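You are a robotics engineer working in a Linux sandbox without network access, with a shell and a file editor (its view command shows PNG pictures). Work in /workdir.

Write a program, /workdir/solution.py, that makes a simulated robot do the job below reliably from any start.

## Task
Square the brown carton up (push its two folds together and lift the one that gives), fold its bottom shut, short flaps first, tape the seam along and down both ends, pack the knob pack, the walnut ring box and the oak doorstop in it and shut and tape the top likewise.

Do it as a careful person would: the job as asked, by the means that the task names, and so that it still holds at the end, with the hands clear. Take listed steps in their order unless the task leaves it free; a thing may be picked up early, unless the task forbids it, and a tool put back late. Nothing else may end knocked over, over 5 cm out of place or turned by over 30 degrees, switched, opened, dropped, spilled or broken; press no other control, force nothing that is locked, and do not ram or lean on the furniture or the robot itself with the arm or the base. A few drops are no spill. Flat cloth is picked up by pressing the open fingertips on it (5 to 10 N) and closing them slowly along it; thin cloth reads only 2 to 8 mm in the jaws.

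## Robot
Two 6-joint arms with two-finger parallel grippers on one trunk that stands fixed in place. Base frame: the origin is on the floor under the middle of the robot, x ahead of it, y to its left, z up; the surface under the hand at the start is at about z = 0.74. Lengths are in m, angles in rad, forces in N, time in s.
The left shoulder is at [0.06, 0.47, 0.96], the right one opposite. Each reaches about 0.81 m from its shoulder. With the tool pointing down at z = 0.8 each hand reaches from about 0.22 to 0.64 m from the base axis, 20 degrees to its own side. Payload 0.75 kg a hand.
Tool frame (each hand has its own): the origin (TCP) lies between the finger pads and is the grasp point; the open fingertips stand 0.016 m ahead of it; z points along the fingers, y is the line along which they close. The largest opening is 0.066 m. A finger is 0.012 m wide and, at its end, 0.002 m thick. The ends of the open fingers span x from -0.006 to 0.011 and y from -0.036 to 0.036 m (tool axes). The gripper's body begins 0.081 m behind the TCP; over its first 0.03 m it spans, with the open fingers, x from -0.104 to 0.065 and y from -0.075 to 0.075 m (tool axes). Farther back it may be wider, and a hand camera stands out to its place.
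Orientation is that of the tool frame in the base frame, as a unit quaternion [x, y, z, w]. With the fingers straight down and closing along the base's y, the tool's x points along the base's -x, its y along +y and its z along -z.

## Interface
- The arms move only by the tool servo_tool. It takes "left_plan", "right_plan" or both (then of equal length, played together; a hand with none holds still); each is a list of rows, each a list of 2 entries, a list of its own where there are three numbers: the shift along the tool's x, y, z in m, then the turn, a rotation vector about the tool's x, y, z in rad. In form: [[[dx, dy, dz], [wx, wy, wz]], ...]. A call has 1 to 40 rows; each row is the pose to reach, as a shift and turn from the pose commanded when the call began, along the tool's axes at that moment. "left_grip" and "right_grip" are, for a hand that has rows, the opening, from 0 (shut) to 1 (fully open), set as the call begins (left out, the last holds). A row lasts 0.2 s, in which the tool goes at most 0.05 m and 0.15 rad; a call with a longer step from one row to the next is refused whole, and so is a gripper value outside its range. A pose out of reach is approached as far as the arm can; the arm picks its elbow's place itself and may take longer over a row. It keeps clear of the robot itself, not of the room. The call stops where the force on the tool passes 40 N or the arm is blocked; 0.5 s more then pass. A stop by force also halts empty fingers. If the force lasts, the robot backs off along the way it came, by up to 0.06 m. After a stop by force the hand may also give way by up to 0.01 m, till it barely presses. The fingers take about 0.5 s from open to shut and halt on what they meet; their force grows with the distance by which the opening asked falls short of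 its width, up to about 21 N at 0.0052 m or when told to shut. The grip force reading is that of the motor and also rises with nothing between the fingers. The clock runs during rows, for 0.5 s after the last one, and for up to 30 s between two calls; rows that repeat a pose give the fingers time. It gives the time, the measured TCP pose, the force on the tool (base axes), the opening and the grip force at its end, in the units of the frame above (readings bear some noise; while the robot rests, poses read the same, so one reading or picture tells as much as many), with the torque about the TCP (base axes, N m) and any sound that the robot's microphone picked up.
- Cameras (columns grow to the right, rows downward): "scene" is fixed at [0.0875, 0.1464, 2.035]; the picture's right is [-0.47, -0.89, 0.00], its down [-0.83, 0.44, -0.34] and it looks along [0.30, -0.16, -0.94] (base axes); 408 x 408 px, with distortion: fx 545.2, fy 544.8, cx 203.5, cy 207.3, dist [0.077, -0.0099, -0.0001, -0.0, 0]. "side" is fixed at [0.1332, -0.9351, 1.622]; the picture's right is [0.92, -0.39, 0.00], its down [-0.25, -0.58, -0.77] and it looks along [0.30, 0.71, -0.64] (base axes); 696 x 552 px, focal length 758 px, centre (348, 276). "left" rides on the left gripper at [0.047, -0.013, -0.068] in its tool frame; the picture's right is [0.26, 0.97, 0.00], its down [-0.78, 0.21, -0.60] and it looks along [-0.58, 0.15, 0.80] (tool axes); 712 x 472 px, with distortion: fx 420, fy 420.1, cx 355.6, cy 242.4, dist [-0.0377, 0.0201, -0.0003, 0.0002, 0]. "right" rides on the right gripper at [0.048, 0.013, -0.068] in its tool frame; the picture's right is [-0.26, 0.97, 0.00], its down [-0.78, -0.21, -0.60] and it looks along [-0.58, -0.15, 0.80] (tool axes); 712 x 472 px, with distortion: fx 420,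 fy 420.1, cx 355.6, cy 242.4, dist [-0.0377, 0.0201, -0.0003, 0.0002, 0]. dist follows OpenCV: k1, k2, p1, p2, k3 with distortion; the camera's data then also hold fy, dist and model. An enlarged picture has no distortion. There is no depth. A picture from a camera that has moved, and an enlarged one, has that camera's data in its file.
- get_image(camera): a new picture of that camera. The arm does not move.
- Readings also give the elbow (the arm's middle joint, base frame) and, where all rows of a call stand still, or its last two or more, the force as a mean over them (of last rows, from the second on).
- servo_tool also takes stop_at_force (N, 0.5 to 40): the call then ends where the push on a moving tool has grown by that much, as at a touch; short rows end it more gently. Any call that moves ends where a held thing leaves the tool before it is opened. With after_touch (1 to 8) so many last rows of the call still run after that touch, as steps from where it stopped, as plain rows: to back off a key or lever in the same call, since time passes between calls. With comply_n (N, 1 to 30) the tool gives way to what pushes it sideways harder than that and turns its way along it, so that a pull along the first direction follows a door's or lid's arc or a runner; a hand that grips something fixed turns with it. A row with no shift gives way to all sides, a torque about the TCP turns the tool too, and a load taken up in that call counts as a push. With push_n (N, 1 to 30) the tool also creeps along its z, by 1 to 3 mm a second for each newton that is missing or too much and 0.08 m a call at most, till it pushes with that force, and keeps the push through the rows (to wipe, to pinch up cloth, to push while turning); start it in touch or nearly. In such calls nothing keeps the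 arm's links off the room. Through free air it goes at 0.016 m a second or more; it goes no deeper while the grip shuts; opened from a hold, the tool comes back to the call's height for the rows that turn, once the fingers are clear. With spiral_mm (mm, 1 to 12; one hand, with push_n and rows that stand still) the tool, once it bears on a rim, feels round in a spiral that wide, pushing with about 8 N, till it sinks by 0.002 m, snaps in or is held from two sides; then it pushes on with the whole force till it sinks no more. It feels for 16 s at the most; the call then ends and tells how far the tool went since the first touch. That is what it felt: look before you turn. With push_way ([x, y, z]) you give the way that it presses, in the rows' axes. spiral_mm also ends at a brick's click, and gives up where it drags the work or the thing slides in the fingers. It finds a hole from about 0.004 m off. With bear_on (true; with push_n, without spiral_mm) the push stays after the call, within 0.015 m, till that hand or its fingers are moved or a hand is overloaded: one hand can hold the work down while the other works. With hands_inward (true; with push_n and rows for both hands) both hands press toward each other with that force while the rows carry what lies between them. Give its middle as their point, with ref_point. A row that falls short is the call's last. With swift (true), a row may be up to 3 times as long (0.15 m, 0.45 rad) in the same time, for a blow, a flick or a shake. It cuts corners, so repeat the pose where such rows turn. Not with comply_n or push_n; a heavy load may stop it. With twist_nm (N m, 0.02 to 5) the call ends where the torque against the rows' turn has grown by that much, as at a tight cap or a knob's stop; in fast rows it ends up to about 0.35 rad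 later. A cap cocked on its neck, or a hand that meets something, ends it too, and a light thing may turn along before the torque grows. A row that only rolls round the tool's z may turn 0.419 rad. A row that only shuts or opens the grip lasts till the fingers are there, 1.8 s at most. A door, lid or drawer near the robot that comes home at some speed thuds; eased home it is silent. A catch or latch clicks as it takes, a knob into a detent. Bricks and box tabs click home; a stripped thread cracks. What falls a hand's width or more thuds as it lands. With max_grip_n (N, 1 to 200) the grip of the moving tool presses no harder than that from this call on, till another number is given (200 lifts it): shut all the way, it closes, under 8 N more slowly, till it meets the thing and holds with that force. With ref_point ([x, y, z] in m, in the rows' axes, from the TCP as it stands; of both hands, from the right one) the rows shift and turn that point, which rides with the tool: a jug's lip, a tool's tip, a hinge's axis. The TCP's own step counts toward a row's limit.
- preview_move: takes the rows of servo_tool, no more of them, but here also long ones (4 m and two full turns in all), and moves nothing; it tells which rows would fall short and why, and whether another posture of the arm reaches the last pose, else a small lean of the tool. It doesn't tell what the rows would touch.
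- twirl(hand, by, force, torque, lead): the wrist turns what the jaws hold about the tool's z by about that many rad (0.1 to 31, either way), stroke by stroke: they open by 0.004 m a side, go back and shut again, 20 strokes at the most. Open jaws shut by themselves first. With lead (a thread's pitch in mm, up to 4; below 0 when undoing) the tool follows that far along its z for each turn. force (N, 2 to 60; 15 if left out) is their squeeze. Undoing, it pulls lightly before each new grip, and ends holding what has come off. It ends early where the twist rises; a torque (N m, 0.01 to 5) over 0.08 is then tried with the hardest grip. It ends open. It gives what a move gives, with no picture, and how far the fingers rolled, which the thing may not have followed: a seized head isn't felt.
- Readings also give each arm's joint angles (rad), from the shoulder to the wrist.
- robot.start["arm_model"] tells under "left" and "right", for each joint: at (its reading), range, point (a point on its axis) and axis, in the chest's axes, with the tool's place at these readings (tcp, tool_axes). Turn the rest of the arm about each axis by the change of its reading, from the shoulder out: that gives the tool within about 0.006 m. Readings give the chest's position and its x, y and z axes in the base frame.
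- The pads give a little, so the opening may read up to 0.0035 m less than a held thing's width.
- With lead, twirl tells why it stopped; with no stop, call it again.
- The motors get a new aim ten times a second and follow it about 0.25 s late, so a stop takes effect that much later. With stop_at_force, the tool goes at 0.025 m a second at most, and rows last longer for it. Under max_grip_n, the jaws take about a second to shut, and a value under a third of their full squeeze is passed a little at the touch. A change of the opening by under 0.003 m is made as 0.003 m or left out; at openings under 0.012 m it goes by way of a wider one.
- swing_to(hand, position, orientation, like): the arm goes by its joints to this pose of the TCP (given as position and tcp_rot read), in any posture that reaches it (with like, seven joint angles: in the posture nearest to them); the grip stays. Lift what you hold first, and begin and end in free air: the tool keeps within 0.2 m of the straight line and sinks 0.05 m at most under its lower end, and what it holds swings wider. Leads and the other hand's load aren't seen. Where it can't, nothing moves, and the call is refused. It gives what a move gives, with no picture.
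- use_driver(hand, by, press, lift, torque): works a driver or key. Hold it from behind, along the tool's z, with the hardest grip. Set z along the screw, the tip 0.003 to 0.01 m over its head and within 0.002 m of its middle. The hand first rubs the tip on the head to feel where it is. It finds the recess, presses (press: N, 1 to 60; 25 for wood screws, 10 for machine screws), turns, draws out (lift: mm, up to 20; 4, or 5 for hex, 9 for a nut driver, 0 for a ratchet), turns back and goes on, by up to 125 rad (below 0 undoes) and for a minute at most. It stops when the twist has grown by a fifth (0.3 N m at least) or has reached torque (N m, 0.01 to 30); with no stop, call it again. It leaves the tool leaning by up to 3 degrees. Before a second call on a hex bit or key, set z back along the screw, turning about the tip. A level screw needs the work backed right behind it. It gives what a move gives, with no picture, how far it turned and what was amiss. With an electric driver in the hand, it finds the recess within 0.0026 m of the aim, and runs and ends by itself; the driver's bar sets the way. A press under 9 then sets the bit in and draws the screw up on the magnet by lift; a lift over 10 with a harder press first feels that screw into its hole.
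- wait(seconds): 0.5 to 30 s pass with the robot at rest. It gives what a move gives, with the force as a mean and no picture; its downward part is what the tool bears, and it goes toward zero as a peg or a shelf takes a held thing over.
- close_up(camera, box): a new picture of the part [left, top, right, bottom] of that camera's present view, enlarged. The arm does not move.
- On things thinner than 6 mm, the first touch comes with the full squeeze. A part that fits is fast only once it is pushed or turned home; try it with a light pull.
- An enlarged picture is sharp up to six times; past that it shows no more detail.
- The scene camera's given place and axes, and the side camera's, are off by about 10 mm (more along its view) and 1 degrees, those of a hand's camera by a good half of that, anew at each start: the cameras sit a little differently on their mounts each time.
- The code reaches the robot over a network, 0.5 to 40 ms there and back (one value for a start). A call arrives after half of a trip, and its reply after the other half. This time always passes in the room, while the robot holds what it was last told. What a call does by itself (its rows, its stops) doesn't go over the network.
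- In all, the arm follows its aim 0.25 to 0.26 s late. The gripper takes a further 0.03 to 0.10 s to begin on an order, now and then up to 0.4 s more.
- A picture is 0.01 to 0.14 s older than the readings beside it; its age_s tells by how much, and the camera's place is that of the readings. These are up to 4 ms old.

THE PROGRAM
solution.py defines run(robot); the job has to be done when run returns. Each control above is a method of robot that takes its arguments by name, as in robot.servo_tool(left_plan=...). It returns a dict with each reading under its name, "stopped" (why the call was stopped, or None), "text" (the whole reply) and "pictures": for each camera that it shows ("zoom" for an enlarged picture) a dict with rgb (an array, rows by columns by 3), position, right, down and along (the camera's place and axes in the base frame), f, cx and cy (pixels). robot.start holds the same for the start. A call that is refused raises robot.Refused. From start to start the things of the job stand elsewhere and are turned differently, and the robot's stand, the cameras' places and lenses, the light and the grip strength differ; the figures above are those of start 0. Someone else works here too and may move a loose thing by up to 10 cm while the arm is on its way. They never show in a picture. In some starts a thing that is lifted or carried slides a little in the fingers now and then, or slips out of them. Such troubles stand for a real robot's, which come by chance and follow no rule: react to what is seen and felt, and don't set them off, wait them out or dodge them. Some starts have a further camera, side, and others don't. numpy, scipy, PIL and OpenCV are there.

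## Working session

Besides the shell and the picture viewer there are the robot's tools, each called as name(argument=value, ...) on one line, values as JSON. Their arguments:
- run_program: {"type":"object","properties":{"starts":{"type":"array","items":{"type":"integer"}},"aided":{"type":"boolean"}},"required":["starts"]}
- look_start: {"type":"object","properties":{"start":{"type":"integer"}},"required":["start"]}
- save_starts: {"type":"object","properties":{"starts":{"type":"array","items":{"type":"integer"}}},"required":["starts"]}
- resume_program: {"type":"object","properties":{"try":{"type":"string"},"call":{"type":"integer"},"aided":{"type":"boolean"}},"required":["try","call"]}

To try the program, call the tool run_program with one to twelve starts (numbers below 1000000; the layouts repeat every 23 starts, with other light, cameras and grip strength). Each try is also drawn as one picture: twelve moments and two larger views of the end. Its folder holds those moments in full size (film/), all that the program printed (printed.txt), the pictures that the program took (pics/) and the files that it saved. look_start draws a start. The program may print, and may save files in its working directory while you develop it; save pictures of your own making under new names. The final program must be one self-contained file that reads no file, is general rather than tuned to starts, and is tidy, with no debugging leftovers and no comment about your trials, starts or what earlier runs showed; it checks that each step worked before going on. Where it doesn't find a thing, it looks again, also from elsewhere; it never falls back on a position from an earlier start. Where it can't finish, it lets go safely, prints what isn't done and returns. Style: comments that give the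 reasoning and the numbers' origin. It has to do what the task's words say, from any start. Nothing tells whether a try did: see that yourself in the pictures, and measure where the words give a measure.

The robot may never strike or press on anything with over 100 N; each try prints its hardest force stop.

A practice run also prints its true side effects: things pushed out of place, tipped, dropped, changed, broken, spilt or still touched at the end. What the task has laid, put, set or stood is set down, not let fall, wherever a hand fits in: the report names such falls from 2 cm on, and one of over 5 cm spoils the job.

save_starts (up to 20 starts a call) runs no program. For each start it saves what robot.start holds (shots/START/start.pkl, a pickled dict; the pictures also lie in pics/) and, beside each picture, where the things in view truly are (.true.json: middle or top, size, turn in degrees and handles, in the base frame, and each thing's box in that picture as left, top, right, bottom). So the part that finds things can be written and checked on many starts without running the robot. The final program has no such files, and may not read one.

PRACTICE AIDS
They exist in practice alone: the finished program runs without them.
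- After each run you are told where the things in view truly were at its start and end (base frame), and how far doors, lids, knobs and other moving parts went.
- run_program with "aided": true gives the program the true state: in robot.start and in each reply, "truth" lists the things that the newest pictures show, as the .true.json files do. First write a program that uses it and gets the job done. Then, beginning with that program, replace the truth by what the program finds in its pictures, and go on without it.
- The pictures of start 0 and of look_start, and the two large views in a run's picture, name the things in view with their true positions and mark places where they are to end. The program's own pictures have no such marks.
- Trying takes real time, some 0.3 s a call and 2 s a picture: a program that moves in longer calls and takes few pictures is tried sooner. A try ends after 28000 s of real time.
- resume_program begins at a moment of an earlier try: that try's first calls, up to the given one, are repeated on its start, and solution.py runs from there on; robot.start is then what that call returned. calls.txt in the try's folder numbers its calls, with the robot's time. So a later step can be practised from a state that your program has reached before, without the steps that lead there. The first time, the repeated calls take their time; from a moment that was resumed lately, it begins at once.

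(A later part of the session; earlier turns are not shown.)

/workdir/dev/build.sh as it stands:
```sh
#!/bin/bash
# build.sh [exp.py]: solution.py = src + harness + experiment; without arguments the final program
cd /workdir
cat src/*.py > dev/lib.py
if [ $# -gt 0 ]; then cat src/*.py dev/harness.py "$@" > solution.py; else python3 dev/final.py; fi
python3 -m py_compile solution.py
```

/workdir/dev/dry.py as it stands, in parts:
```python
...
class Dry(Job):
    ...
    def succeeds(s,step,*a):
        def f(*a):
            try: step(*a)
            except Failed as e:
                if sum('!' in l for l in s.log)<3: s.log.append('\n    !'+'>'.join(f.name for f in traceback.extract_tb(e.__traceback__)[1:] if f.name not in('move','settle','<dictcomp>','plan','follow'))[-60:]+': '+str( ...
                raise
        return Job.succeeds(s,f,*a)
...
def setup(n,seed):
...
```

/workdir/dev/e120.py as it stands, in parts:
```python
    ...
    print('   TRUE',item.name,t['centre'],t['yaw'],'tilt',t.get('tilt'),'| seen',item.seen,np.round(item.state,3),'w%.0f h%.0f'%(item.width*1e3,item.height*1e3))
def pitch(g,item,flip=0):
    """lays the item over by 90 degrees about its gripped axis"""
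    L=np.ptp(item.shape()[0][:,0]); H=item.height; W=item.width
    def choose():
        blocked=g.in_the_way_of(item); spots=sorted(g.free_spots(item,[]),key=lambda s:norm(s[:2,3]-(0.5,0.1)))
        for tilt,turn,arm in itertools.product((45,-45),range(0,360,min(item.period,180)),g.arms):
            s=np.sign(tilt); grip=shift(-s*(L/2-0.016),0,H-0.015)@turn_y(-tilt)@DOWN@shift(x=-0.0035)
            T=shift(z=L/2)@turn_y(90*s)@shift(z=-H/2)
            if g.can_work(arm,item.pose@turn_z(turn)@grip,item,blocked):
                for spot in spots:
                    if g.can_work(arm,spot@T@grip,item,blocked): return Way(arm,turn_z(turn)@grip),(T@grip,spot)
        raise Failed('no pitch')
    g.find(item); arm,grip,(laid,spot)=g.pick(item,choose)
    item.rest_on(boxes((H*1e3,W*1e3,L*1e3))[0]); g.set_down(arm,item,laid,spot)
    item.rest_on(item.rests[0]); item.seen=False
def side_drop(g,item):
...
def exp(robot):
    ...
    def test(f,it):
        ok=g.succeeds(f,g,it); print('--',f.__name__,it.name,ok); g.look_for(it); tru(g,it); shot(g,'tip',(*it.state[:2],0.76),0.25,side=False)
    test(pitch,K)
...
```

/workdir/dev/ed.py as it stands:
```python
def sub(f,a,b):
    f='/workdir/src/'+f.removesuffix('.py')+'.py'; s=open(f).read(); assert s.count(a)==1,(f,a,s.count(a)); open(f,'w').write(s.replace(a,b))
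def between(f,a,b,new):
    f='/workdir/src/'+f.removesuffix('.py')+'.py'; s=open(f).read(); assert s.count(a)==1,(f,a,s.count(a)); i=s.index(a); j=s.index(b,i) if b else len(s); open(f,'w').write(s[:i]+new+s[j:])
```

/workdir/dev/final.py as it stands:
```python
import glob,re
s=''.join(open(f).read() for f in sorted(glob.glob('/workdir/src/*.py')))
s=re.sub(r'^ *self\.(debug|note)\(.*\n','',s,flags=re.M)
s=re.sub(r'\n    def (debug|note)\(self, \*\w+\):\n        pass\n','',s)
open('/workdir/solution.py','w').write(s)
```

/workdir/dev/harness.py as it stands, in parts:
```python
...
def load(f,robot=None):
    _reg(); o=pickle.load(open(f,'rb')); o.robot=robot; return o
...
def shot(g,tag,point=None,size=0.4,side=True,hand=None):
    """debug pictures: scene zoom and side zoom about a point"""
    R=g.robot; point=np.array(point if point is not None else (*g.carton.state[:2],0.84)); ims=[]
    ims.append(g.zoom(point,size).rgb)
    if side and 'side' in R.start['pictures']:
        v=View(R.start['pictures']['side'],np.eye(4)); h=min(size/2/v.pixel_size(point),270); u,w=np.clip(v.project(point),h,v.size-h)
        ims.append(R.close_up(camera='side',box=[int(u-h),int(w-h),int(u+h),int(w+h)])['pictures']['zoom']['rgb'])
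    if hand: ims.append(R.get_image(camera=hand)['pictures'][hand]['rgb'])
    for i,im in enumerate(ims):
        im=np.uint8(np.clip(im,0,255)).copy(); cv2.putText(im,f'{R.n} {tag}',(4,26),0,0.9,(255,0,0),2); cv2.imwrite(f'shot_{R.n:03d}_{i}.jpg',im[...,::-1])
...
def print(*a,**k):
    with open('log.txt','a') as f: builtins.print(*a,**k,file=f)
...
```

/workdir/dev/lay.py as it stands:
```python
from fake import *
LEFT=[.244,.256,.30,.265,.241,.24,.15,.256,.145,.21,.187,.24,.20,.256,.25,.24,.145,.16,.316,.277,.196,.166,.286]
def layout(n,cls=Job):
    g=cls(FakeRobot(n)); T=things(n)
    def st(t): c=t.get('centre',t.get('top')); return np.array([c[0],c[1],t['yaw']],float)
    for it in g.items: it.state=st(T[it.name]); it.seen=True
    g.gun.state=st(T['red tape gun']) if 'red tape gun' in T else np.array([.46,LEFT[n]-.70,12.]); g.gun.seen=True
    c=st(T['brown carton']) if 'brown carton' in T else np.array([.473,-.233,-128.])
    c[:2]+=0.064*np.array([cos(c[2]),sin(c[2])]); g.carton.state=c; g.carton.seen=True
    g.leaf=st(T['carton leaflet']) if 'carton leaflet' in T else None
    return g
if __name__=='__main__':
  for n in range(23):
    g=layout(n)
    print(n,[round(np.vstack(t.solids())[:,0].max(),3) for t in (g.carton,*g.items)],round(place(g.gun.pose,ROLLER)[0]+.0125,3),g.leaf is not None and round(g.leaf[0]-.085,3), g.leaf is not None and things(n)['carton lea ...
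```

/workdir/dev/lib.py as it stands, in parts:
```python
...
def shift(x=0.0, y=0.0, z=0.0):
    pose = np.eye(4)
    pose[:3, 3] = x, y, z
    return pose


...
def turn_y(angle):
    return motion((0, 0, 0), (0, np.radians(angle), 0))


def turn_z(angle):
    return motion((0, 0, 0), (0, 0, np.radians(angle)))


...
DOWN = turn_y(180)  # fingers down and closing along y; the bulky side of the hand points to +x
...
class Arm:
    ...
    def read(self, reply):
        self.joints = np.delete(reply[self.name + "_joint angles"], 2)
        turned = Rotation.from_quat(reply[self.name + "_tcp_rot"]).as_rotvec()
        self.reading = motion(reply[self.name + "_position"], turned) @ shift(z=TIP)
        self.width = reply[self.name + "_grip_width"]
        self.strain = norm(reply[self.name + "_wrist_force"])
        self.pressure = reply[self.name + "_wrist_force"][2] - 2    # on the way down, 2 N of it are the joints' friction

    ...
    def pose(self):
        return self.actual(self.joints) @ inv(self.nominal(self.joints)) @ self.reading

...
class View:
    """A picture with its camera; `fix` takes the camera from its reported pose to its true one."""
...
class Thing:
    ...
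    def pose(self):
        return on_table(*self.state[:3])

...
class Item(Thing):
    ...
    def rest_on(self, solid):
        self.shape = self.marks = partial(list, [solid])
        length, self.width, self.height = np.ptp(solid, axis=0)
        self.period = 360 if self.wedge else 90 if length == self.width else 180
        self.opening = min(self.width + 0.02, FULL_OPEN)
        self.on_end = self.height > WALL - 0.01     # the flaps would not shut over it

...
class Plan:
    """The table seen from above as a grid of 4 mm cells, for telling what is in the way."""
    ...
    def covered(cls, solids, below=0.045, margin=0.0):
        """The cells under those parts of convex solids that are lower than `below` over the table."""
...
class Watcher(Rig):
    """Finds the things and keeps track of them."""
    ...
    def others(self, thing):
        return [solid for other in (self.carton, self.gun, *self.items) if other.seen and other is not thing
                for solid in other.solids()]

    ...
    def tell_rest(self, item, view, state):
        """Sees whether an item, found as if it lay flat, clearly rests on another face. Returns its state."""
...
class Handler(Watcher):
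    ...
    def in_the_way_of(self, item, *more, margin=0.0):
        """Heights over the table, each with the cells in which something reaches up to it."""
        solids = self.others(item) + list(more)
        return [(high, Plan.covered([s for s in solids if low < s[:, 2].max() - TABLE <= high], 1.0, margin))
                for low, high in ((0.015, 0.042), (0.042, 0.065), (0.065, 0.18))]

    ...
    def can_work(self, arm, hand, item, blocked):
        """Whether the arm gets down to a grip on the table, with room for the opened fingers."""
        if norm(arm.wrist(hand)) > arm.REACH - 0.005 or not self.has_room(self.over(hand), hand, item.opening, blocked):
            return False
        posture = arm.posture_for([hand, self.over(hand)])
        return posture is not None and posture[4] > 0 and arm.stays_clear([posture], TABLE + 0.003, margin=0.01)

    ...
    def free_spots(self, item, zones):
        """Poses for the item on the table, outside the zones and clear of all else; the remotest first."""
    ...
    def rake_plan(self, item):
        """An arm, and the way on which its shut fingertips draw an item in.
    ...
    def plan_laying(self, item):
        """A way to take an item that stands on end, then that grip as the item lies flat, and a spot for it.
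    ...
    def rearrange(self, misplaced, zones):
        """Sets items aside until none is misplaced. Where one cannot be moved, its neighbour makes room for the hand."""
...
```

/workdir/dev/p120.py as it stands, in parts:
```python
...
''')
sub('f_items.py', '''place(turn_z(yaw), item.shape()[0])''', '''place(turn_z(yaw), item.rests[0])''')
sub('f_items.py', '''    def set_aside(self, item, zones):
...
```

run_program(starts=[188,150,158], aided=true)

```text
start 188: the program ran to its end; ended at 197 s after 83 calls; force stops 0; side effects: none; picture: runs/119_start188/film.png
truly, at the start (base frame, m): brown carton middle [0.466, -0.102, 0.742], turned -105.0 degrees; knob pack middle [0.434, 0.086, 0.756], turned 160.0 degrees; brown carton inside top [0.426, -0.091, 0.808], turned -105.0 degrees; walnut ring box middle [0.313, -0.013, 0.759], turned -89.0 degrees; oak doorstop middle [0.51, 0.171, 0.757], turned 7.0 degrees; brown carton back bottom flap middle [0.354, -0.206, 0.75], turned to 0.0 degrees (shut 90.0, open 0.0); brown carton right bottom flap middle [0.35, -0.236, 0.744], turned to -0.0 degrees (shut 90.0, open 0.0); brown carton front bottom flap middle [0.388, -0.08, 0.742], turned to 0.0 degrees (shut 90.0, open 0.0); brown carton left bottom flap middle [0.4, -0.052, 0.748], turned to 0.0 degrees (shut 90.0, open 0.0); brown carton back wall middle [0.432, -0.227, 0.75], turned to 178.0 degrees (shut 90.0, open 0.0); brown carton right wall middle [0.424, -0.256, 0.744], turned to 2.0 degrees (shut 90.0, open 0.0); brown carton left wall middle [0.474, -0.073, 0.748], turned to 2.0 degrees (shut 90.0, open 0.0); brown carton back top flap middle [0.511, -0.249, 0.75], turned to 0.0 degrees (shut 90.0, open 0.0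); brown carton right top flap middle [0.499, -0.277, 0.744], turned to -0.0 degrees (shut 90.0, open 0.0); brown carton front top flap middle [0.545, -0.123, 0.742], turned to 0.0 degrees (shut 90.0, open 0.0); brown carton left top flap middle [0.549, -0.093, 0.748], turned to 0.0 degrees (shut 90.0, open 0.0)
truly, at the end (base frame, m): brown carton middle [0.466, -0.102, 0.742], turned -105.0 degrees; knob pack middle [0.434, 0.086, 0.756], turned 160.0 degrees; brown carton inside top [0.426, -0.091, 0.808], turned -105.0 degrees; walnut ring box middle [0.313, -0.013, 0.759], turned -89.0 degrees; oak doorstop middle [0.51, 0.171, 0.757], turned 7.0 degrees; brown carton left bottom flap middle [0.4, -0.052, 0.748], turned to 0.0 degrees (shut 90.0, open 0.0); brown carton front bottom flap middle [0.388, -0.08, 0.742], turned to 0.0 degrees (shut 90.0, open 0.0); brown carton left wall middle [0.474, -0.073, 0.748], turned to 2.0 degrees (shut 90.0, open 0.0); brown carton left top flap middle [0.549, -0.093, 0.748], turned to 0.0 degrees (shut 90.0, open 0.0); brown carton front top flap middle [0.545, -0.123, 0.742], turned to 0.0 degrees (shut 90.0, open 0.0); brown carton back bottom flap middle [0.354, -0.206, 0.75], turned to 0.0 degrees (shut 90.0, open 0.0); brown carton right bottom flap middle [0.35, -0.236, 0.744], turned to -0.0 degrees (shut 90.0, open 0.0); brown carton back wall middle [0.432, -0.227, 0.75], turned to 178.0 degrees (shut 90.0, open 0.0); brown carton right wall middle [0.424, -0.256, 0.744], turned to 2.0 degrees (shut 90.0, open 0.0); brown carton back top flap middle [0.511, -0.249, 0.75], turned to 0.0 degrees (shut 90.0, open 0.0); brown carton right top flap middle [0.499, -0.277, 0.744], turned to -0.0 degrees (shut 90.0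, open 0.0)
truly, parts that move: brown carton back bottom flap turns from 90 (shut) to 0 (open) degrees: 0 at the start, 0 to 0 on the way, 0 at the end; brown carton right bottom flap turns from 90 (shut) to 0 (open) degrees: -0 at the start, -0 to -0 on the way, -0 at the end; brown carton front bottom flap turns from 90 (shut) to 0 (open) degrees: 0 at the start, 0 to 0 on the way, 0 at the end; brown carton left bottom flap turns from 90 (shut) to 0 (open) degrees: 0 at the start, 0 to 0 on the way, 0 at the end; brown carton back wall turns from 90 (shut) to 0 (open) degrees: 178 at the start, 178 to 178 on the way, 178 at the end; brown carton right wall turns from 90 (shut) to 0 (open) degrees: 2 at the start, 2 to 2 on the way, 2 at the end; brown carton left wall turns from 90 (shut) to 0 (open) degrees: 2 at the start, 2 to 2 on the way, 2 at the end; brown carton back top flap turns from 90 (shut) to 0 (open) degrees: 0 at the start, 0 to 0 on the way, 0 at the end

start 150: the program ran to its end; ended at 199 s after 88 calls; force stops 0; side effects: none; picture: runs/119_start150/film.png
truly, at the start (base frame, m): brown carton middle [0.415, -0.146, 0.742], turned -78.0 degrees; knob pack middle [0.491, 0.047, 0.756], turned 176.0 degrees; brown carton inside top [0.373, -0.155, 0.808], turned -78.0 degrees; walnut ring box middle [0.545, 0.129, 0.759], turned -49.0 degrees; oak doorstop middle [0.336, 0.127, 0.757], turned 179.0 degrees; brown carton back bottom flap middle [0.362, -0.29, 0.75], turned to 0.0 degrees (shut 90.0, open 0.0); brown carton front bottom flap middle [0.335, -0.163, 0.742], turned to 0.0 degrees (shut 90.0, open 0.0); brown carton left bottom flap middle [0.333, -0.133, 0.748], turned to 0.0 degrees (shut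 90.0, open 0.0); brown carton back wall middle [0.442, -0.273, 0.75], turned to 178.0 degrees (shut 90.0, open 0.0); brown carton right bottom flap middle [0.372, -0.319, 0.744], turned to -0.0 degrees (shut 90.0, open 0.0); brown carton left wall middle [0.408, -0.117, 0.748], turned to 2.0 degrees (shut 90.0, open 0.0); brown carton right wall middle [0.448, -0.303, 0.744], turned to 2.0 degrees (shut 90.0, open 0.0); brown carton back top flap middle [0.521, -0.256, 0.75], turned to 0.0 degrees (shut 90.0, open 0.0); brown carton left top flap middle [0.484, -0.1, 0.748], turned to 0.0 degrees (shut 90.0, open 0.0); brown carton front top flap middle [0.494, -0.129, 0.742], turned to 0.0 degrees (shut 90.0, open 0.0); brown carton right top flap middle [0.524, -0.286, 0.744], turned to -0.0 degrees (shut 90.0, open 0.0)
truly, at the end (base frame, m): brown carton middle [0.415, -0.146, 0.742], turned -78.0 degrees; knob pack middle [0.491, 0.047, 0.756], turned 176.0 degrees; brown carton inside top [0.373, -0.155, 0.808], turned -78.0 degrees; walnut ring box middle [0.545, 0.129, 0.759], turned -49.0 degrees; oak doorstop middle [0.336, 0.127, 0.757], turned 179.0 degrees; brown carton left wall middle [0.408, -0.117, 0.748], turned to 2.0 degrees (shut 90.0, open 0.0); brown carton left bottom flap middle [0.333, -0.133, 0.748], turned to 0.0 degrees (shut 90.0, open 0.0); brown carton front bottom flap middle [0.335, -0.163, 0.742], turned to 0.0 degrees (shut 90.0, open 0.0); brown carton left top flap middle [0.484, -0.1, 0.748], turned to 0.0 degrees (shut 90.0, open 0.0); brown carton front top flap middle [0.494, -0.129, 0.742], turned to 0.0 degrees (shut 90.0, open 0.0); brown carton back wall middle [0.442, -0.273, 0.75], turned to 178.0 degrees (shut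 90.0, open 0.0); brown carton back bottom flap middle [0.362, -0.29, 0.75], turned to 0.0 degrees (shut 90.0, open 0.0); brown carton back top flap middle [0.521, -0.256, 0.75], turned to 0.0 degrees (shut 90.0, open 0.0); brown carton right wall middle [0.448, -0.303, 0.744], turned to 2.0 degrees (shut 90.0, open 0.0); brown carton right bottom flap middle [0.372, -0.319, 0.744], turned to -0.0 degrees (shut 90.0, open 0.0); brown carton right top flap middle [0.524, -0.286, 0.744], turned to -0.0 degrees (shut 90.0, open 0.0)
truly, parts that move: brown carton back bottom flap turns from 90 (shut) to 0 (open) degrees: 0 at the start, 0 to 0 on the way, 0 at the end; brown carton front bottom flap turns from 90 (shut) to 0 (open) degrees: 0 at the start, 0 to 0 on the way, 0 at the end; brown carton left bottom flap turns from 90 (shut) to 0 (open) degrees: 0 at the start, 0 to 0 on the way, 0 at the end; brown carton back wall turns from 90 (shut) to 0 (open) degrees: 178 at the start, 178 to 178 on the way, 178 at the end; brown carton right bottom flap turns from 90 (shut) to 0 (open) degrees: -0 at the start, -0 to -0 on the way, -0 at the end; brown carton left wall turns from 90 (shut) to 0 (open) degrees: 2 at the start, 2 to 2 on the way, 2 at the end; brown carton right wall turns from 90 (shut) to 0 (open) degrees: 2 at the start, 2 to 2 on the way, 2 at the end; brown carton back top flap turns from 90 (shut) to 0 (open) degrees: 0 at the start, 0 to 0 on the way, 0 at the end

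start 158: the program ran to its end; ended at 205 s after 83 calls; force stops 0; side effects: none; picture: runs/119_start158/film.png
truly, at the start (base frame, m): brown carton middle [0.44, -0.14, 0.742], turned -90.0 degrees; knob pack middle [0.612, -0.049, 0.756], turned 121.0 degrees; brown carton inside top [0.398, -0.14, 0.808], turned -90.0 degrees; walnut ring box middle [0.323, 0.123, 0.759], turned 63.0 degrees; oak doorstop middle [0.546, 0.146, 0.757], turned 142.0 degrees; brown carton back bottom flap middle [0.359, -0.27, 0.75], turned to 0.0 degrees (shut 90.0, open 0.0); brown carton back wall middle [0.44, -0.27, 0.75], turned to 178.0 degrees (shut 90.0, open 0.0); brown carton right bottom flap middle [0.363, -0.3, 0.744], turned to -0.0 degrees (shut 90.0, open 0.0); brown carton right wall middle [0.44, -0.3, 0.744], turned to 2.0 degrees (shut 90.0, open 0.0); brown carton back top flap middle [0.521, -0.27, 0.75], turned to 0.0 degrees (shut 90.0, open 0.0); brown carton front bottom flap middle [0.359, -0.14, 0.742], turned to 0.0 degrees (shut 90.0, open 0.0); brown carton right top flap middle [0.517, -0.3, 0.744], turned to -0.0 degrees (shut 90.0, open 0.0); brown carton left bottom flap middle [0.363, -0.11, 0.748], turned to 0.0 degrees (shut 90.0, open 0.0); brown carton left wall middle [0.44, -0.11, 0.748], turned to 2.0 degrees (shut 90.0, open 0.0); brown carton front top flap middle [0.521, -0.14, 0.742], turned to 0.0 degrees (shut 90.0, open 0.0); brown carton left top flap middle [0.517, -0.11, 0.748], turned to 0.0 degrees (shut 90.0, open 0.0)
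truly, at the end (base frame, m): brown carton middle [0.44, -0.14, 0.742], turned -90.0 degrees; knob pack middle [0.612, -0.049, 0.756], turned 121.0 degrees; brown carton inside top [0.398, -0.14, 0.808], turned -90.0 degrees; walnut ring box middle [0.323, 0.123, 0.759], turned 63.0 degrees; oak doorstop middle [0.546, 0.146, 0.757], turned 142.0 degrees; brown carton left bottom flap middle [0.363, -0.11, 0.748], turned to 0.0 degrees (shut 90.0, open 0.0); brown carton left wall middle [0.44, -0.11, 0.748], turned to 2.0 degrees (shut 90.0, open 0.0); brown carton front bottom flap middle [0.359, -0.14, 0.742], turned to 0.0 degrees (shut 90.0, open 0.0); brown carton left top flap middle [0.517, -0.11, 0.748], turned to 0.0 degrees (shut 90.0, open 0.0); brown carton front top flap middle [0.521, -0.14, 0.742], turned to 0.0 degrees (shut 90.0, open 0.0); brown carton back bottom flap middle [0.359, -0.27, 0.75], turned to 0.0 degrees (shut 90.0, open 0.0); brown carton back wall middle [0.44, -0.27, 0.75], turned to 178.0 degrees (shut 90.0, open 0.0); brown carton right bottom flap middle [0.363, -0.3, 0.744], turned to -0.0 degrees (shut 90.0, open 0.0); brown carton right wall middle [0.44, -0.3, 0.744], turned to 2.0 degrees (shut 90.0, open 0.0); brown carton back top flap middle [0.521, -0.27, 0.75], turned to 0.0 degrees (shut 90.0, open 0.0); brown carton right top flap middle [0.517, -0.3, 0.744], turned to -0.0 degrees (shut 90.0, open 0.0)
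truly, parts that move: brown carton back bottom flap turns from 90 (shut) to 0 (open) degrees: 0 at the start, 0 to 0 on the way, 0 at the end; brown carton back wall turns from 90 (shut) to 0 (open) degrees: 178 at the start, 178 to 178 on the way, 178 at the end; brown carton right bottom flap turns from 90 (shut) to 0 (open) degrees: -0 at the start, -0 to -0 on the way, -0 at the end; brown carton right wall turns from 90 (shut) to 0 (open) degrees: 2 at the start, 2 to 2 on the way, 2 at the end; brown carton back top flap turns from 90 (shut) to 0 (open) degrees: 0 at the start, 0 to 0 on the way, 0 at the end; brown carton front bottom flap turns from 90 (shut) to 0 (open) degrees: 0 at the start, 0 to 0 on the way, 0 at the end; brown carton right top flap turns from 90 (shut) to 0 (open) degrees: -0 at the start, -0 to -0 on the way, -0 at the end; brown carton left bottom flap turns from 90 (shut) to 0 (open) degrees: 0 at the start, 0 to 0 on the way, 0 at the end
```

```bash
cd /workdir; for d in runs/119_*; do echo == $d; cat $d/log.txt | cut -c1-170; done
```

```text
== runs/119_start150
== cal 52
56 see tape g [ 494 -494] [150] 0.38 0.86 | 
58 see tape g [504 102] [21] 0.19 1.00 | 
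60 see tape g [ 429 -451] [-63] 0.47 0.59 | 
86 FAIL survey>feel_table : maximum recursion depth exceeded
line 1170, in feel_table
line 2588, in _dbg4
line 2578, in _dbg4
line 2578, in _dbg4
line 2578, in _dbg4
RecursionError: maximum recursion depth exceeded
== runs/119_start158
== cal 55
81 FAIL survey>feel_table : maximum recursion depth exceeded
line 1170, in feel_table
line 2588, in _dbg4
line 2578, in _dbg4
line 2578, in _dbg4
line 2578, in _dbg4
RecursionError: maximum recursion depth exceeded
== runs/119_start188
== cal 55
81 FAIL survey>feel_table : maximum recursion depth exceeded
line 1170, in feel_table
line 2588, in _dbg4
line 2578, in _dbg4
line 2578, in _dbg4
line 2578, in _dbg4
RecursionError: maximum recursion depth exceeded
```

```bash
cd /workdir/dev; sed -i 's/_dbg3/_dbgA/g; s/_dbg4/_dbgB/g' e120.py; sed -n '140,200p' harness.py | grep -n "^def \|^[A-Za-z_]* *=" | cut -c1-80; ./build.sh dev/e120.py; cat > d120.py <<'EOF'
from dry import *
src=open('e120.py').read(); src=src[src.index('def pitch'):src.index('def exp')]; exec(src)
import pickle
g=setup(4,0); K,D,B=g.items
t=time.time()
pitch(g,K); K.rest_on(K.rests[2]); K.seen=True; print(K.state,K.on_end); g.rearrange(lambda i:i.on_end,[]); print(K.state,K.on_end,g.hits,time.time()-t)
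pitch(g,B); B.seen=True; side_drop(g,D); D.seen=True; side_drop(g,K); print('ok',time.time()-t)
n=0;ok=0
for x in (0.33,0.42,0.5,0.57):
  for y in (0.15,0.0,-0.15,-0.3):
    r=[]
    for yaw in (0,45,90,135):
        g=setup(4,0); K=g.items[0]; g.items=[K]; g.carton.seen=False; K.rest_on(K.rests[2]); K.state=np.array([x,y,yaw],float)
        p=g.plan_laying(K)
        if p: r.append('L')
        else:
            try: g.rake_plan(K); r.append('r')
            except Failed: r.append('-')
    print(x,y,''.join(r),end='; ')
print(time.time()-t)
S=pickle.load(open('../shots/4/start.pkl','rb')); v=View(S['pictures']['scene'],np.eye(4)); g=setup(4,0); g.debug=lambda *a:print(a)
for it in g.items: t=time.time(); print(Watcher.tell_rest(g,it,v,it.state),it.height,time.time()-t)
EOF
OMP_NUM_THREADS=1 timeout 100 python3 d120.py
```

```text
2:def true_roller(g):
14:def _dbg4(s,*a):
18:_lt=Job.lay_tape
19:def _dlt(s): mark(s,'gun'); _lt(s)
Traceback (most recent call last):
  File "/workdir/dev/d120.py", line 6, in <module>
    pitch(g,K); K.rest_on(K.rests[2]); K.seen=True; print(K.state,K.on_end); g.rearrange(lambda i:i.on_end,[]); print(K.state,K.on_end,g.hits,time.time()-t)
    ~~~~~^^^^^
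  File "<string>", line 13, in pitch
  File "/workdir/dev/dry.py", line 49, in pick
    def pick(s,item,choose): s.cur=item; s.log.append(item.name[0]); return Job.pick(s,item,choose)
                                                                            ~~~~~~~~^^^^^^^^^^^^^^^
  File "/workdir/dev/lib.py", line 1283, in pick
    self.close_in(item, plan, by_hand=True, nearer=nearer, grip=item.opening / FULL_OPEN)
    ~~~~~~~~~~~~~^^^^^^^^^^^^^^^^^^^^^^^^^^^^^^^^^^^^^^^^^^^^^^^^^^^^^^^^^^^^^^^^^^^^^^^^
  File "/workdir/dev/lib.py", line 1094, in close_in
    paths, before = plan(), thing.pose
                    ~~~~^^
  File "/workdir/dev/lib.py", line 1274, in plan
    chosen[:] = way, _ = choose()
                         ~~~~~~^^
  File "<string>", line 12, in choose
lib.Failed: no pitch
```

```bash
cd /workdir/dev; cat > d121.py <<'EOF'
from dry import *
t=time.time()
for x in (0.33,0.42,0.5,0.57):
  for y in (0.15,0.0,-0.15,-0.3):
    r=[]
    for yaw in (0,45,90,135):
        g=setup(4,0); K=g.items[0]; g.items=[K]; g.carton.seen=False; K.rest_on(K.rests[2]); K.state=np.array([x,y,yaw],float)
        p=g.plan_laying(K)
        if p: r.append('L')
        else:
            try: g.rake_plan(K); r.append('r')
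            except Failed: r.append('-')
    print(x,y,''.join(r),end='; ')
print(time.time()-t)
import pickle
S=pickle.load(open('../shots/4/start.pkl','rb')); v=View(S['pictures']['scene'],np.eye(4)); g=setup(4,0); g.debug=lambda *a:print(a)
for it in g.items: t=time.time(); print(Watcher.tell_rest(g,it,v,it.state),it.height,time.time()-t)
g=setup(4,0); K=g.items[0]; blocked=g.in_the_way_of(K); L=.095;H=.032
print(len(g.free_spots(K,[])))
for tilt,turn,arm in itertools.product((45,-45,55,35),(0,180),g.arms):
    s=np.sign(tilt); grip=shift(-s*(L/2-0.016),0,H-0.015)@turn_y(-tilt)@DOWN@shift(x=-0.0035); T=shift(z=L/2)@turn_y(90*s)@shift(z=-H/2)
    print(tilt,turn,arm.name,g.can_work(arm,K.pose@turn_z(turn)@grip,K,blocked),sum(g.can_work(arm,sp@T@grip,K,blocked) for sp in g.free_spots(K,[])[::10]))
EOF
OMP_NUM_THREADS=1 timeout 100 python3 d121.py
```

```text
0.33 0.15 LLLL; 0.33 0.0 LLLL; 0.33 -0.15 LLLL; 0.33 -0.3 LLLL; 0.42 0.15 LLLL; 0.42 0.0 LLLL; 0.42 -0.15 LrLL; 0.42 -0.3 LLLL; 0.5 0.15 LLLL; 0.5 0.0 LLLL; 0.5 -0.15 LLLL; 0.5 -0.3 LLLL; 0.57 0.15 LrLL; 0.57 0.0 LLrL; 0.57 -0.15 LLLr; 0.57 -0.3 LLLL; 9.467087745666504
('rests', 90, 56, 44)
[  0.434   0.086 160.   ] 0.032 0.10793471336364746
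('rests', 91, 0, 0)
[0.51  0.171 7.   ] 0.034 0.16219353675842285
('rests', 100, 0)
[  0.313  -0.013 -89.   ] 0.038 0.05087637901306152
400
45 0 left False 19
45 0 right False 10
45 180 left False 19
45 180 right False 10
-45 0 left False 11
-45 0 right False 5
-45 180 left False 11
-45 180 right False 5
55 0 left False 20
55 0 right False 8
55 180 left False 20
55 180 right False 8
35 0 left False 12
35 0 right False 5
35 180 left True 12
35 180 right False 5
```

```bash
cd /workdir/dev; python3 - <<'EOF'
s=open('e120.py').read()
s=s.replace("itertools.product((45,-45),range","itertools.product((45,-45,35,-35),range")
s=s.replace("ok=g.succeeds(f,g,it); print","ok=g.succeeds(f,g,it) or g.succeeds(g.set_aside,it,[Plan.covered(g.others(it),1,0.05)]) and g.succeeds(f,g,it); print")
open('e120.py','w').write(s)
EOF
cat > d120.py <<'EOF'
from dry import *
src=open('e120.py').read(); src=src[src.index('def pitch'):src.index('def exp')]; exec(src)
for n in (4,12,20,1,7,9):
    g=setup(n,0); K,D,B=g.items; r=[]
    def test(f,it):
        ok=g.succeeds(f,g,it) or g.succeeds(g.set_aside,it,[Plan.covered(g.others(it),1,0.05)]) and g.succeeds(f,g,it); it.seen=True; r.append(ok)
    test(pitch,K); K.rest_on(K.rests[2]); r.append(g.succeeds(g.rearrange,lambda i:i.on_end,[])); test(pitch,B); test(side_drop,D); test(side_drop,K); print(n,r,g.hits)
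EOF
OMP_NUM_THREADS=1 timeout 100 python3 d120.py | cut -c1-300; ./build.sh dev/e120.py
```

```text
4 [True, True, True, True, True] {('platform', 'set_down>approach>swing'): np.float64(0.007658241735290616), ('platform', 'rearrange>set_aside>set_down'): np.float64(0.007658241735290616), ('platform', ''): np.float64(0.009697454824926233), ('platform', 'grip'): np.float64(0.009697454824926233)}
12 [True, True, True, True, True] {}
20 [True, True, True, True, True] {}
1 [True, True, True, True, True] {}
7 [True, True, True, True, True] {}
9 [True, True, True, True, True] {('platform', 'set_down>approach>swing'): np.float64(0.007658241735290727), ('platform', 'rearrange>set_aside>set_down'): np.float64(0.007658241735290505)}
```

```bash
cd /workdir/dev; python3 - <<'EOF'
from ed import *
sub('f_items.py','''                for spot in spots:
                    if self.can_work(arm, spot @ laid, item, blocked):
''','''                for spot in spots:      # so flat a hand needs room to draw back, too
                    if all(self.can_work(arm, spot @ laid @ shift(z=-back), item, blocked) for back in (0, 0.06)):
''')
EOF
./build.sh dev/e120.py; OMP_NUM_THREADS=1 timeout 100 python3 d120.py | cut -c1-300
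```

```text
4 [True, True, True, True, True] {('platform', ''): np.float64(0.011780271718835778), ('platform', 'grip'): np.float64(0.011780271718835778)}
12 [True, True, True, True, True] {}
20 [True, True, True, True, True] {}
1 [True, True, True, True, True] {}
7 [True, True, True, True, True] {}
9 [True, True, True, True, True] {('platform', ''): np.float64(0.009342547259788642), ('platform', 'grip'): np.float64(0.009342547259788642)}
```

run_program(starts=[150,158,1], aided=true)

```text
start 150: the program ran to its end; ended at 547 s after 312 calls; force stops 0; side effects: none; picture: runs/120_start150/film.png
truly, at the start (base frame, m): brown carton middle [0.415, -0.146, 0.742], turned -78.0 degrees; knob pack middle [0.491, 0.047, 0.756], turned 176.0 degrees; brown carton inside top [0.373, -0.155, 0.808], turned -78.0 degrees; walnut ring box middle [0.545, 0.129, 0.759], turned -49.0 degrees; oak doorstop middle [0.336, 0.127, 0.757], turned 179.0 degrees; brown carton back bottom flap middle [0.362, -0.29, 0.75], turned to 0.0 degrees (shut 90.0, open 0.0); brown carton front bottom flap middle [0.335, -0.163, 0.742], turned to 0.0 degrees (shut 90.0, open 0.0); brown carton left bottom flap middle [0.333, -0.133, 0.748], turned to 0.0 degrees (shut 90.0, open 0.0); brown carton back wall middle [0.442, -0.273, 0.75], turned to 178.0 degrees (shut 90.0, open 0.0); brown carton right bottom flap middle [0.372, -0.319, 0.744], turned to -0.0 degrees (shut 90.0, open 0.0); brown carton left wall middle [0.408, -0.117, 0.748], turned to 2.0 degrees (shut 90.0, open 0.0); brown carton right wall middle [0.448, -0.303, 0.744], turned to 2.0 degrees (shut 90.0, open 0.0); brown carton back top flap middle [0.521, -0.256, 0.75], turned to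 0.0 degrees (shut 90.0, open 0.0); brown carton left top flap middle [0.484, -0.1, 0.748], turned to 0.0 degrees (shut 90.0, open 0.0); brown carton front top flap middle [0.494, -0.129, 0.742], turned to 0.0 degrees (shut 90.0, open 0.0); brown carton right top flap middle [0.524, -0.286, 0.744], turned to -0.0 degrees (shut 90.0, open 0.0)
truly, at the end (base frame, m): knob pack middle [0.338, 0.167, 0.756], turned 1.0 degrees; brown carton inside top [0.373, -0.155, 0.808], turned -78.0 degrees; walnut ring box middle [0.565, 0.106, 0.767], turned 71.0 degrees; oak doorstop middle [0.439, 0.132, 0.757], turned 27.0 degrees; red tape gun middle [0.421, -0.497, 0.769], turned 10.0 degrees; brown carton right bottom flap middle [0.372, -0.319, 0.744], turned to -0.0 degrees (shut 90.0, open 0.0)
truly, parts that move: brown carton back bottom flap turns from 90 (shut) to 0 (open) degrees: 0 at the start, 0 to 0 on the way, 0 at the end; brown carton front bottom flap turns from 90 (shut) to 0 (open) degrees: 0 at the start, 0 to 0 on the way, 0 at the end; brown carton left bottom flap turns from 90 (shut) to 0 (open) degrees: 0 at the start, 0 to 0 on the way, 0 at the end; brown carton back wall turns from 90 (shut) to 0 (open) degrees: 178 at the start, 178 to 178 on the way, 178 at the end; brown carton right bottom flap turns from 90 (shut) to 0 (open) degrees: -0 at the start, -0 to -0 on the way, -0 at the end; brown carton left wall turns from 90 (shut) to 0 (open) degrees: 2 at the start, 2 to 2 on the way, 2 at the end; brown carton right wall turns from 90 (shut) to 0 (open) degrees: 2 at the start, 2 to 2 on the way, 2 at the end; brown carton back top flap turns from 90 (shut) to 0 (open) degrees: 0 at the start, 0 to 0 on the way, 0 at the end

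start 158: the program ran to its end; ended at 630 s after 360 calls; force stops 0; side effects: none; picture: runs/120_start158/film.png
truly, at the start (base frame, m): brown carton middle [0.44, -0.14, 0.742], turned -90.0 degrees; knob pack middle [0.612, -0.049, 0.756], turned 121.0 degrees; brown carton inside top [0.398, -0.14, 0.808], turned -90.0 degrees; walnut ring box middle [0.323, 0.123, 0.759], turned 63.0 degrees; oak doorstop middle [0.546, 0.146, 0.757], turned 142.0 degrees; brown carton back bottom flap middle [0.359, -0.27, 0.75], turned to 0.0 degrees (shut 90.0, open 0.0); brown carton back wall middle [0.44, -0.27, 0.75], turned to 178.0 degrees (shut 90.0, open 0.0); brown carton right bottom flap middle [0.363, -0.3, 0.744], turned to -0.0 degrees (shut 90.0, open 0.0); brown carton right wall middle [0.44, -0.3, 0.744], turned to 2.0 degrees (shut 90.0, open 0.0); brown carton back top flap middle [0.521, -0.27, 0.75], turned to 0.0 degrees (shut 90.0, open 0.0); brown carton front bottom flap middle [0.359, -0.14, 0.742], turned to 0.0 degrees (shut 90.0, open 0.0); brown carton right top flap middle [0.517, -0.3, 0.744], turned to -0.0 degrees (shut 90.0, open 0.0); brown carton left bottom flap middle [0.363, -0.11, 0.748], turned to 0.0 degrees (shut 90.0, open 0.0); brown carton left wall middle [0.44, -0.11, 0.748], turned to 2.0 degrees (shut 90.0, open 0.0); brown carton front top flap middle [0.521, -0.14, 0.742], turned to 0.0 degrees (shut 90.0, open 0.0); brown carton left top flap middle [0.517, -0.11, 0.748], turned to 0.0 degrees (shut 90.0, open 0.0)
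truly, at the end (base frame, m): brown carton middle [0.44, -0.14, 0.742], turned -90.0 degrees; knob pack middle [0.608, -0.28, 0.756], turned -90.0 degrees; brown carton inside top [0.398, -0.14, 0.808], turned -90.0 degrees; walnut ring box middle [0.622, -0.411, 0.767], turned 177.0 degrees; oak doorstop middle [0.592, 0.166, 0.757], turned 0.0 degrees
truly, parts that move: brown carton back bottom flap turns from 90 (shut) to 0 (open) degrees: 0 at the start, 0 to 0 on the way, 0 at the end; brown carton back wall turns from 90 (shut) to 0 (open) degrees: 178 at the start, 178 to 178 on the way, 178 at the end; brown carton right bottom flap turns from 90 (shut) to 0 (open) degrees: -0 at the start, -0 to -0 on the way, -0 at the end; brown carton right wall turns from 90 (shut) to 0 (open) degrees: 2 at the start, 2 to 2 on the way, 2 at the end; brown carton back top flap turns from 90 (shut) to 0 (open) degrees: 0 at the start, 0 to 0 on the way, 0 at the end; brown carton front bottom flap turns from 90 (shut) to 0 (open) degrees: 0 at the start, 0 to 0 on the way, 0 at the end; brown carton right top flap turns from 90 (shut) to 0 (open) degrees: -0 at the start, -0 to -0 on the way, -0 at the end; brown carton left bottom flap turns from 90 (shut) to 0 (open) degrees: 0 at the start, 0 to 0 on the way, 0 at the end

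start 1: the program ran to its end; ended at 632 s after 381 calls; force stops 0; side effects: none; picture: runs/120_start1/film.png
truly, at the start (base frame, m): brown carton middle [0.457, -0.094, 0.742], turned -110.0 degrees; knob pack middle [0.571, 0.137, 0.756], turned 24.0 degrees; brown carton inside top [0.417, -0.079, 0.808], turned -110.0 degrees; walnut ring box middle [0.362, 0.078, 0.759], turned 71.0 degrees; oak doorstop middle [0.395, 0.205, 0.757], turned -154.0 degrees; brown carton back bottom flap middle [0.335, -0.187, 0.75], turned to 0.0 degrees (shut 90.0, open 0.0); brown carton back wall middle [0.412, -0.216, 0.75], turned to 178.0 degrees (shut 90.0, open 0.0); brown carton right bottom flap middle [0.329, -0.217, 0.744], turned to -0.0 degrees (shut 90.0, open 0.0); brown carton right wall middle [0.401, -0.244, 0.744], turned to 2.0 degrees (shut 90.0, open 0.0); brown carton left bottom flap middle [0.394, -0.039, 0.748], turned to 0.0 degrees (shut 90.0, open 0.0); brown carton back top flap middle [0.488, -0.244, 0.75], turned to 0.0 degrees (shut 90.0, open 0.0); brown carton front bottom flap middle [0.38, -0.066, 0.742], turned to 0.0 degrees (shut 90.0, open 0.0); brown carton right top flap middle [0.474, -0.271, 0.744], turned to -0.0 degrees (shut 90.0, open 0.0); brown carton left wall middle [0.467, -0.066, 0.748], turned to 2.0 degrees (shut 90.0, open 0.0); brown carton front top flap middle [0.533, -0.122, 0.742], turned to 0.0 degrees (shut 90.0, open 0.0); brown carton left top flap middle [0.54, -0.092, 0.748], turned to 0.0 degrees (shut 90.0, open 0.0)
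truly, at the end (base frame, m): brown carton middle [0.457, -0.094, 0.742], turned -110.0 degrees; knob pack middle [0.579, -0.323, 0.756], turned -60.0 degrees; brown carton inside top [0.417, -0.079, 0.808], turned -110.0 degrees; walnut ring box middle [0.461, 0.209, 0.767], turned 89.0 degrees; oak doorstop middle [0.563, 0.189, 0.757], turned 34.0 degrees
truly, parts that move: brown carton back bottom flap turns from 90 (shut) to 0 (open) degrees: 0 at the start, 0 to 0 on the way, 0 at the end; brown carton back wall turns from 90 (shut) to 0 (open) degrees: 178 at the start, 178 to 178 on the way, 178 at the end; brown carton right bottom flap turns from 90 (shut) to 0 (open) degrees: -0 at the start, -0 to -0 on the way, -0 at the end; brown carton right wall turns from 90 (shut) to 0 (open) degrees: 2 at the start, 2 to 2 on the way, 2 at the end; brown carton left bottom flap turns from 90 (shut) to 0 (open) degrees: 0 at the start, 0 to 0 on the way, 0 at the end; brown carton back top flap turns from 90 (shut) to 0 (open) degrees: 0 at the start, 0 to 0 on the way, 0 at the end; brown carton front bottom flap turns from 90 (shut) to 0 (open) degrees: 0 at the start, 0 to 0 on the way, 0 at the end; brown carton right top flap turns from 90 (shut) to 0 (open) degrees: -0 at the start, -0 to -0 on the way, -0 at the end
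```

```bash
cd /workdir; for d in runs/120_*; do echo == $d; cat $d/log.txt | cut -c1-170; done
```

```text
== runs/120_start1
== cal 49
53 see tape g [ 426 -386] [-56] 0.44 0.76 | ([0.425, -0.424], 10.0)
55 see tape g [408  84] [-180] 0.18 1.00 | ([0.425, -0.424], 10.0)
57 see tape g [ 424 -388] [-53] 0.42 0.81 | ([0.425, -0.424], 10.0)
== survey 108
110 rests 96 45 64
   TRUE knob pack [0.571, 0.137, 0.756] 24.0 tilt 0 | seen True [ 0.575  0.132 23.183] w50 h32
113 rests 95 47 46
   TRUE oak doorstop [0.395, 0.205, 0.757] -154.0 tilt 0 | seen True [   0.401    0.203 -155.037] w38 h34
116 rests 97 52
   TRUE walnut ring box [0.362, 0.078, 0.759] 71.0 tilt 0 | seen True [  0.365   0.075 -20.492] w54 h38
123 see knob p [576 135] [23] 0.64 0.59 | ([0.571, 0.137], 24.0)
-- pitch knob pack True
141 rests 49 13 97
   TRUE knob pack [0.497, 0.1, 0.787] -58.0 tilt 90 | seen True [   0.5      0.094 -149.42 ] w50 h95
   TRUE knob pack [0.473, 0.083, 0.756] -119.0 tilt 0 | seen True [   0.476    0.079 -119.682] w50 h32
-- pitch walnut ring box True
192 rests 62 86
   TRUE walnut ring box [0.566, 0.056, 0.767] 31.0 tilt 90 | seen True [   0.569    0.05  -240.874] w38 h54
200 see oak do [398 198] [-158] 0.96 0.22 | ([0.395, 0.205], -154.0)
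-- side_drop oak doorstop True
215 rests 96 51 50
   TRUE oak doorstop [0.455, 0.191, 0.757] 11.0 tilt 0 | seen True [ 0.46   0.188 10.037] w38 h34
223 see knob p [471  67] [-121] 0.95 0.25 | ([0.473, 0.083], -119.0)
240 FAIL side_drop>approach>swing>bend_over>swing_to>f>call : it found no way there; nothing moved
Trouble: it found no way there; nothing moved
293 STOP stopped in row 6 (right hand): the held thing left the tool; the commanded pose is now the measured one
293 PLAY stopped in row 6 (right hand): the held thing left the tool; the commanded pose is now the measured one
    right 4 17 plan [0.066  0.389  1.4129 0.0932 1.0403 1.3544] read [0.063 0.414 1.422 0.096 1.04  1.356]
293 FAIL side_drop>approach>swing>bend_over>swing : stopped in row 6 (right hand): the held thing left the tool; the commanded pose is now the measured 
Trouble: stopped in row 6 (right hand): the held thing left the tool; the commanded pose is now the measured one
-- side_drop knob pack False
300 rests 33 33 81
300 see knob p [ 594 -367] [104] 0.79 1.00 | ([0.599, -0.361], -164.0)
   TRUE knob pack [0.599, -0.361, 0.787] -164.0 tilt 90 | seen True [  0.594  -0.367 104.275] w50 h95
aside True
   TRUE knob pack [0.579, -0.323, 0.756] -60.0 tilt 0 | seen True [  0.575  -0.328 -60.865] w50 h32
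334 see oak do [461 192] [5] 1.00 0.22 | ([0.455, 0.191], 11.0)
aside True
   TRUE oak doorstop [0.563, 0.189, 0.757] 34.0 tilt 0 | seen True [ 0.568  0.184 33.294] w38 h34
aside True
   TRUE walnut ring box [0.461, 0.209, 0.767] 89.0 tilt 90 | seen True [ 0.466  0.206 31.646] w38 h54
== runs/120_start150
== cal 52
56 see tape g [ 492 -497] [144] 0.45 0.75 | 
58 see tape g [506 100] [24] 0.19 1.00 | 
60 see tape g [ 492 -497] [145] 0.46 0.75 | 
== survey 110
112 rests 100 48 45
   TRUE knob pack [0.491, 0.047, 0.756] 176.0 tilt 0 | seen True [ 0.494  0.047 -4.046] w50 h32
115 rests 99 47 57
   TRUE oak doorstop [0.336, 0.127, 0.757] 179.0 tilt 0 | seen True [   0.339    0.128 -181.084] w38 h34
118 rests 93 53
   TRUE walnut ring box [0.545, 0.129, 0.759] -49.0 tilt 0 | seen True [  0.547   0.129 -49.846] w54 h38
-- pitch knob pack True
142 rests 42 0 98
   TRUE knob pack [0.478, 0.098, 0.787] -149.0 tilt 90 | seen True [  0.481   0.097 117.796] w50 h95
   TRUE knob pack [0.41, 0.059, 0.756] -150.0 tilt 0 | seen True [ 0.413  0.059 29.768] w50 h32
-- pitch walnut ring box True
194 rests 27 98
   TRUE walnut ring box [0.501, 0.103, 0.767] 90.0 tilt 90 | seen True [   0.504    0.102 -175.397] w38 h54
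205 see oak do [338 126] [-182] 0.96 0.25 | ([0.336, 0.127], 179.0)
-- side_drop oak doorstop True
224 rests 97 50 53
   TRUE oak doorstop [0.441, 0.129, 0.757] 31.0 tilt 0 | seen True [   0.444    0.129 -330.33 ] w38 h34
-- side_drop knob pack True
251 rests 99 51 62
   TRUE knob pack [0.414, 0.005, 0.756] -152.0 tilt 0 | seen True [ 0.416  0.005 27.447] w50 h32
aside True
   TRUE knob pack [0.338, 0.167, 0.756] 1.0 tilt 0 | seen True [  0.341   0.167 180.363] w50 h32
280 FAIL set_aside>rake>close_in>plan>rake_plan : there is no way to get at the oak doorstop
Trouble: there is no way to get at the oak doorstop
aside False
   TRUE oak doorstop [0.439, 0.132, 0.757] 27.0 tilt 0 | seen True [   0.442    0.132 -333.366] w38 h34
aside True
   TRUE walnut ring box [0.565, 0.106, 0.767] 71.0 tilt 90 | seen True [  0.568   0.105 119.754] w38 h54
== runs/120_start158
== cal 55
== survey 108
110 rests 98 34 47
   TRUE knob pack [0.612, -0.049, 0.756] 121.0 tilt 0 | seen True [  0.608  -0.048 -58.96 ] w50 h32
113 rests 100 45 46
   TRUE oak doorstop [0.546, 0.146, 0.757] 142.0 tilt 0 | seen True [  0.542   0.147 141.664] w38 h34
116 rests 100 50
   TRUE walnut ring box [0.323, 0.123, 0.759] 63.0 tilt 0 | seen True [  0.319   0.124 -26.924] w54 h38
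118 FAIL pitch>pick>close_in>plan>choose : no pitch
Trouble: no pitch
131 see knob p [608 -48] [-59] 0.53 0.57 | ([0.612, -0.049], 121.0)
-- pitch knob pack True
182 rests 26 42 87
   TRUE knob pack [0.481, 0.095, 0.787] -148.0 tilt 90 | seen True [  0.478   0.096 121.665] w50 h95
190 see knob p [479  98] [122] 0.79 1.00 | ([0.481, 0.095], -148.0)
   TRUE knob pack [0.409, 0.056, 0.756] -150.0 tilt 0 | seen True [ 0.406  0.057 30.361] w50 h32
-- pitch walnut ring box True
232 rests 53 100
   TRUE walnut ring box [0.519, 0.074, 0.767] -117.0 tilt 90 | seen True [   0.516    0.075 -115.916] w38 h54
-- side_drop oak doorstop True
257 rests 97 48 40
   TRUE oak doorstop [0.434, 0.129, 0.757] 140.0 tilt 0 | seen True [  0.431   0.13  140.366] w38 h34
268 see knob p [405  59] [31] 1.00 0.31 | ([0.409, 0.056], -150.0)
-- side_drop knob pack True
285 rests 98 61 44
   TRUE knob pack [0.463, 0.037, 0.759] -77.0 tilt 4 | seen True [  0.461   0.038 102.039] w50 h32
297 see knob p [462  39] [100] 0.70 0.31 | ([0.463, 0.037], -77.0)
aside True
   TRUE knob pack [0.608, -0.28, 0.756] -90.0 tilt 0 | seen True [ 0.604 -0.279 90.588] w50 h32
aside True
   TRUE oak doorstop [0.592, 0.166, 0.757] 0.0 tilt 0 | seen True [0.588 0.167 0.257] w38 h34
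341 see walnut [515  75] [-116] 0.77 0.24 | ([0.519, 0.074], -117.0)
aside True
   TRUE walnut ring box [0.622, -0.411, 0.767] 177.0 tilt 90 | seen True [  0.619  -0.41  121.756] w38 h54
```

```bash
cd /workdir; for d in runs/120_*; do ls -l --time-style=full-iso $d | awk '{print $7,$9}' | sort | sed -n '2,3p;$p' | tr '\n' ' '; echo; done; for d in runs/118_*; do echo $d $(wc -l < $d/calls.txt) $(stat -c %y $d/calls.txt | cut -c12-19); done; nproc; uptime; dev/build.sh; cd dev; (OMP_NUM_THREADS=1 timeout 75 python3 dry.py [0] 99 4 12 20 1 7 9 2>&1 | cut -c1-200)
```

```text
00:00:00.000000000 calls.txt 00:00:00.000000000 film.png 18:53:04.457054014 film 
00:00:00.000000000 calls.txt 00:00:00.000000000 film.png 18:51:30.801058220 film 
00:00:00.000000000 calls.txt 00:00:00.000000000 film.png 18:53:12.797053640 film 
runs/118_start148 860 00:00:00
runs/118_start150 718 00:00:00
runs/118_start152 1074 00:00:00
runs/118_start158 1400 00:00:00
runs/118_start179 823 00:00:00
runs/118_start184 823 00:00:00
runs/118_start185 855 00:00:00
runs/118_start186 825 00:00:00
runs/118_start187 837 00:00:00
runs/118_start188 1462 00:00:00
runs/118_start189 942 00:00:00
runs/118_start190 870 00:00:00
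2
 18:53:29 up 27 min,  0 users,  load average: 0.03, 0.10, 0.08
4 0 10s wk||||k|o|w||
12 0 19s ok||||o|kk|w||
20 0 18s wkk||||k|oo|w||
1 0 17s ow||||o|kk|w||
7 0 16s kwo||||o|k|w||
9 0 15s wk||||k|oo|w||
```

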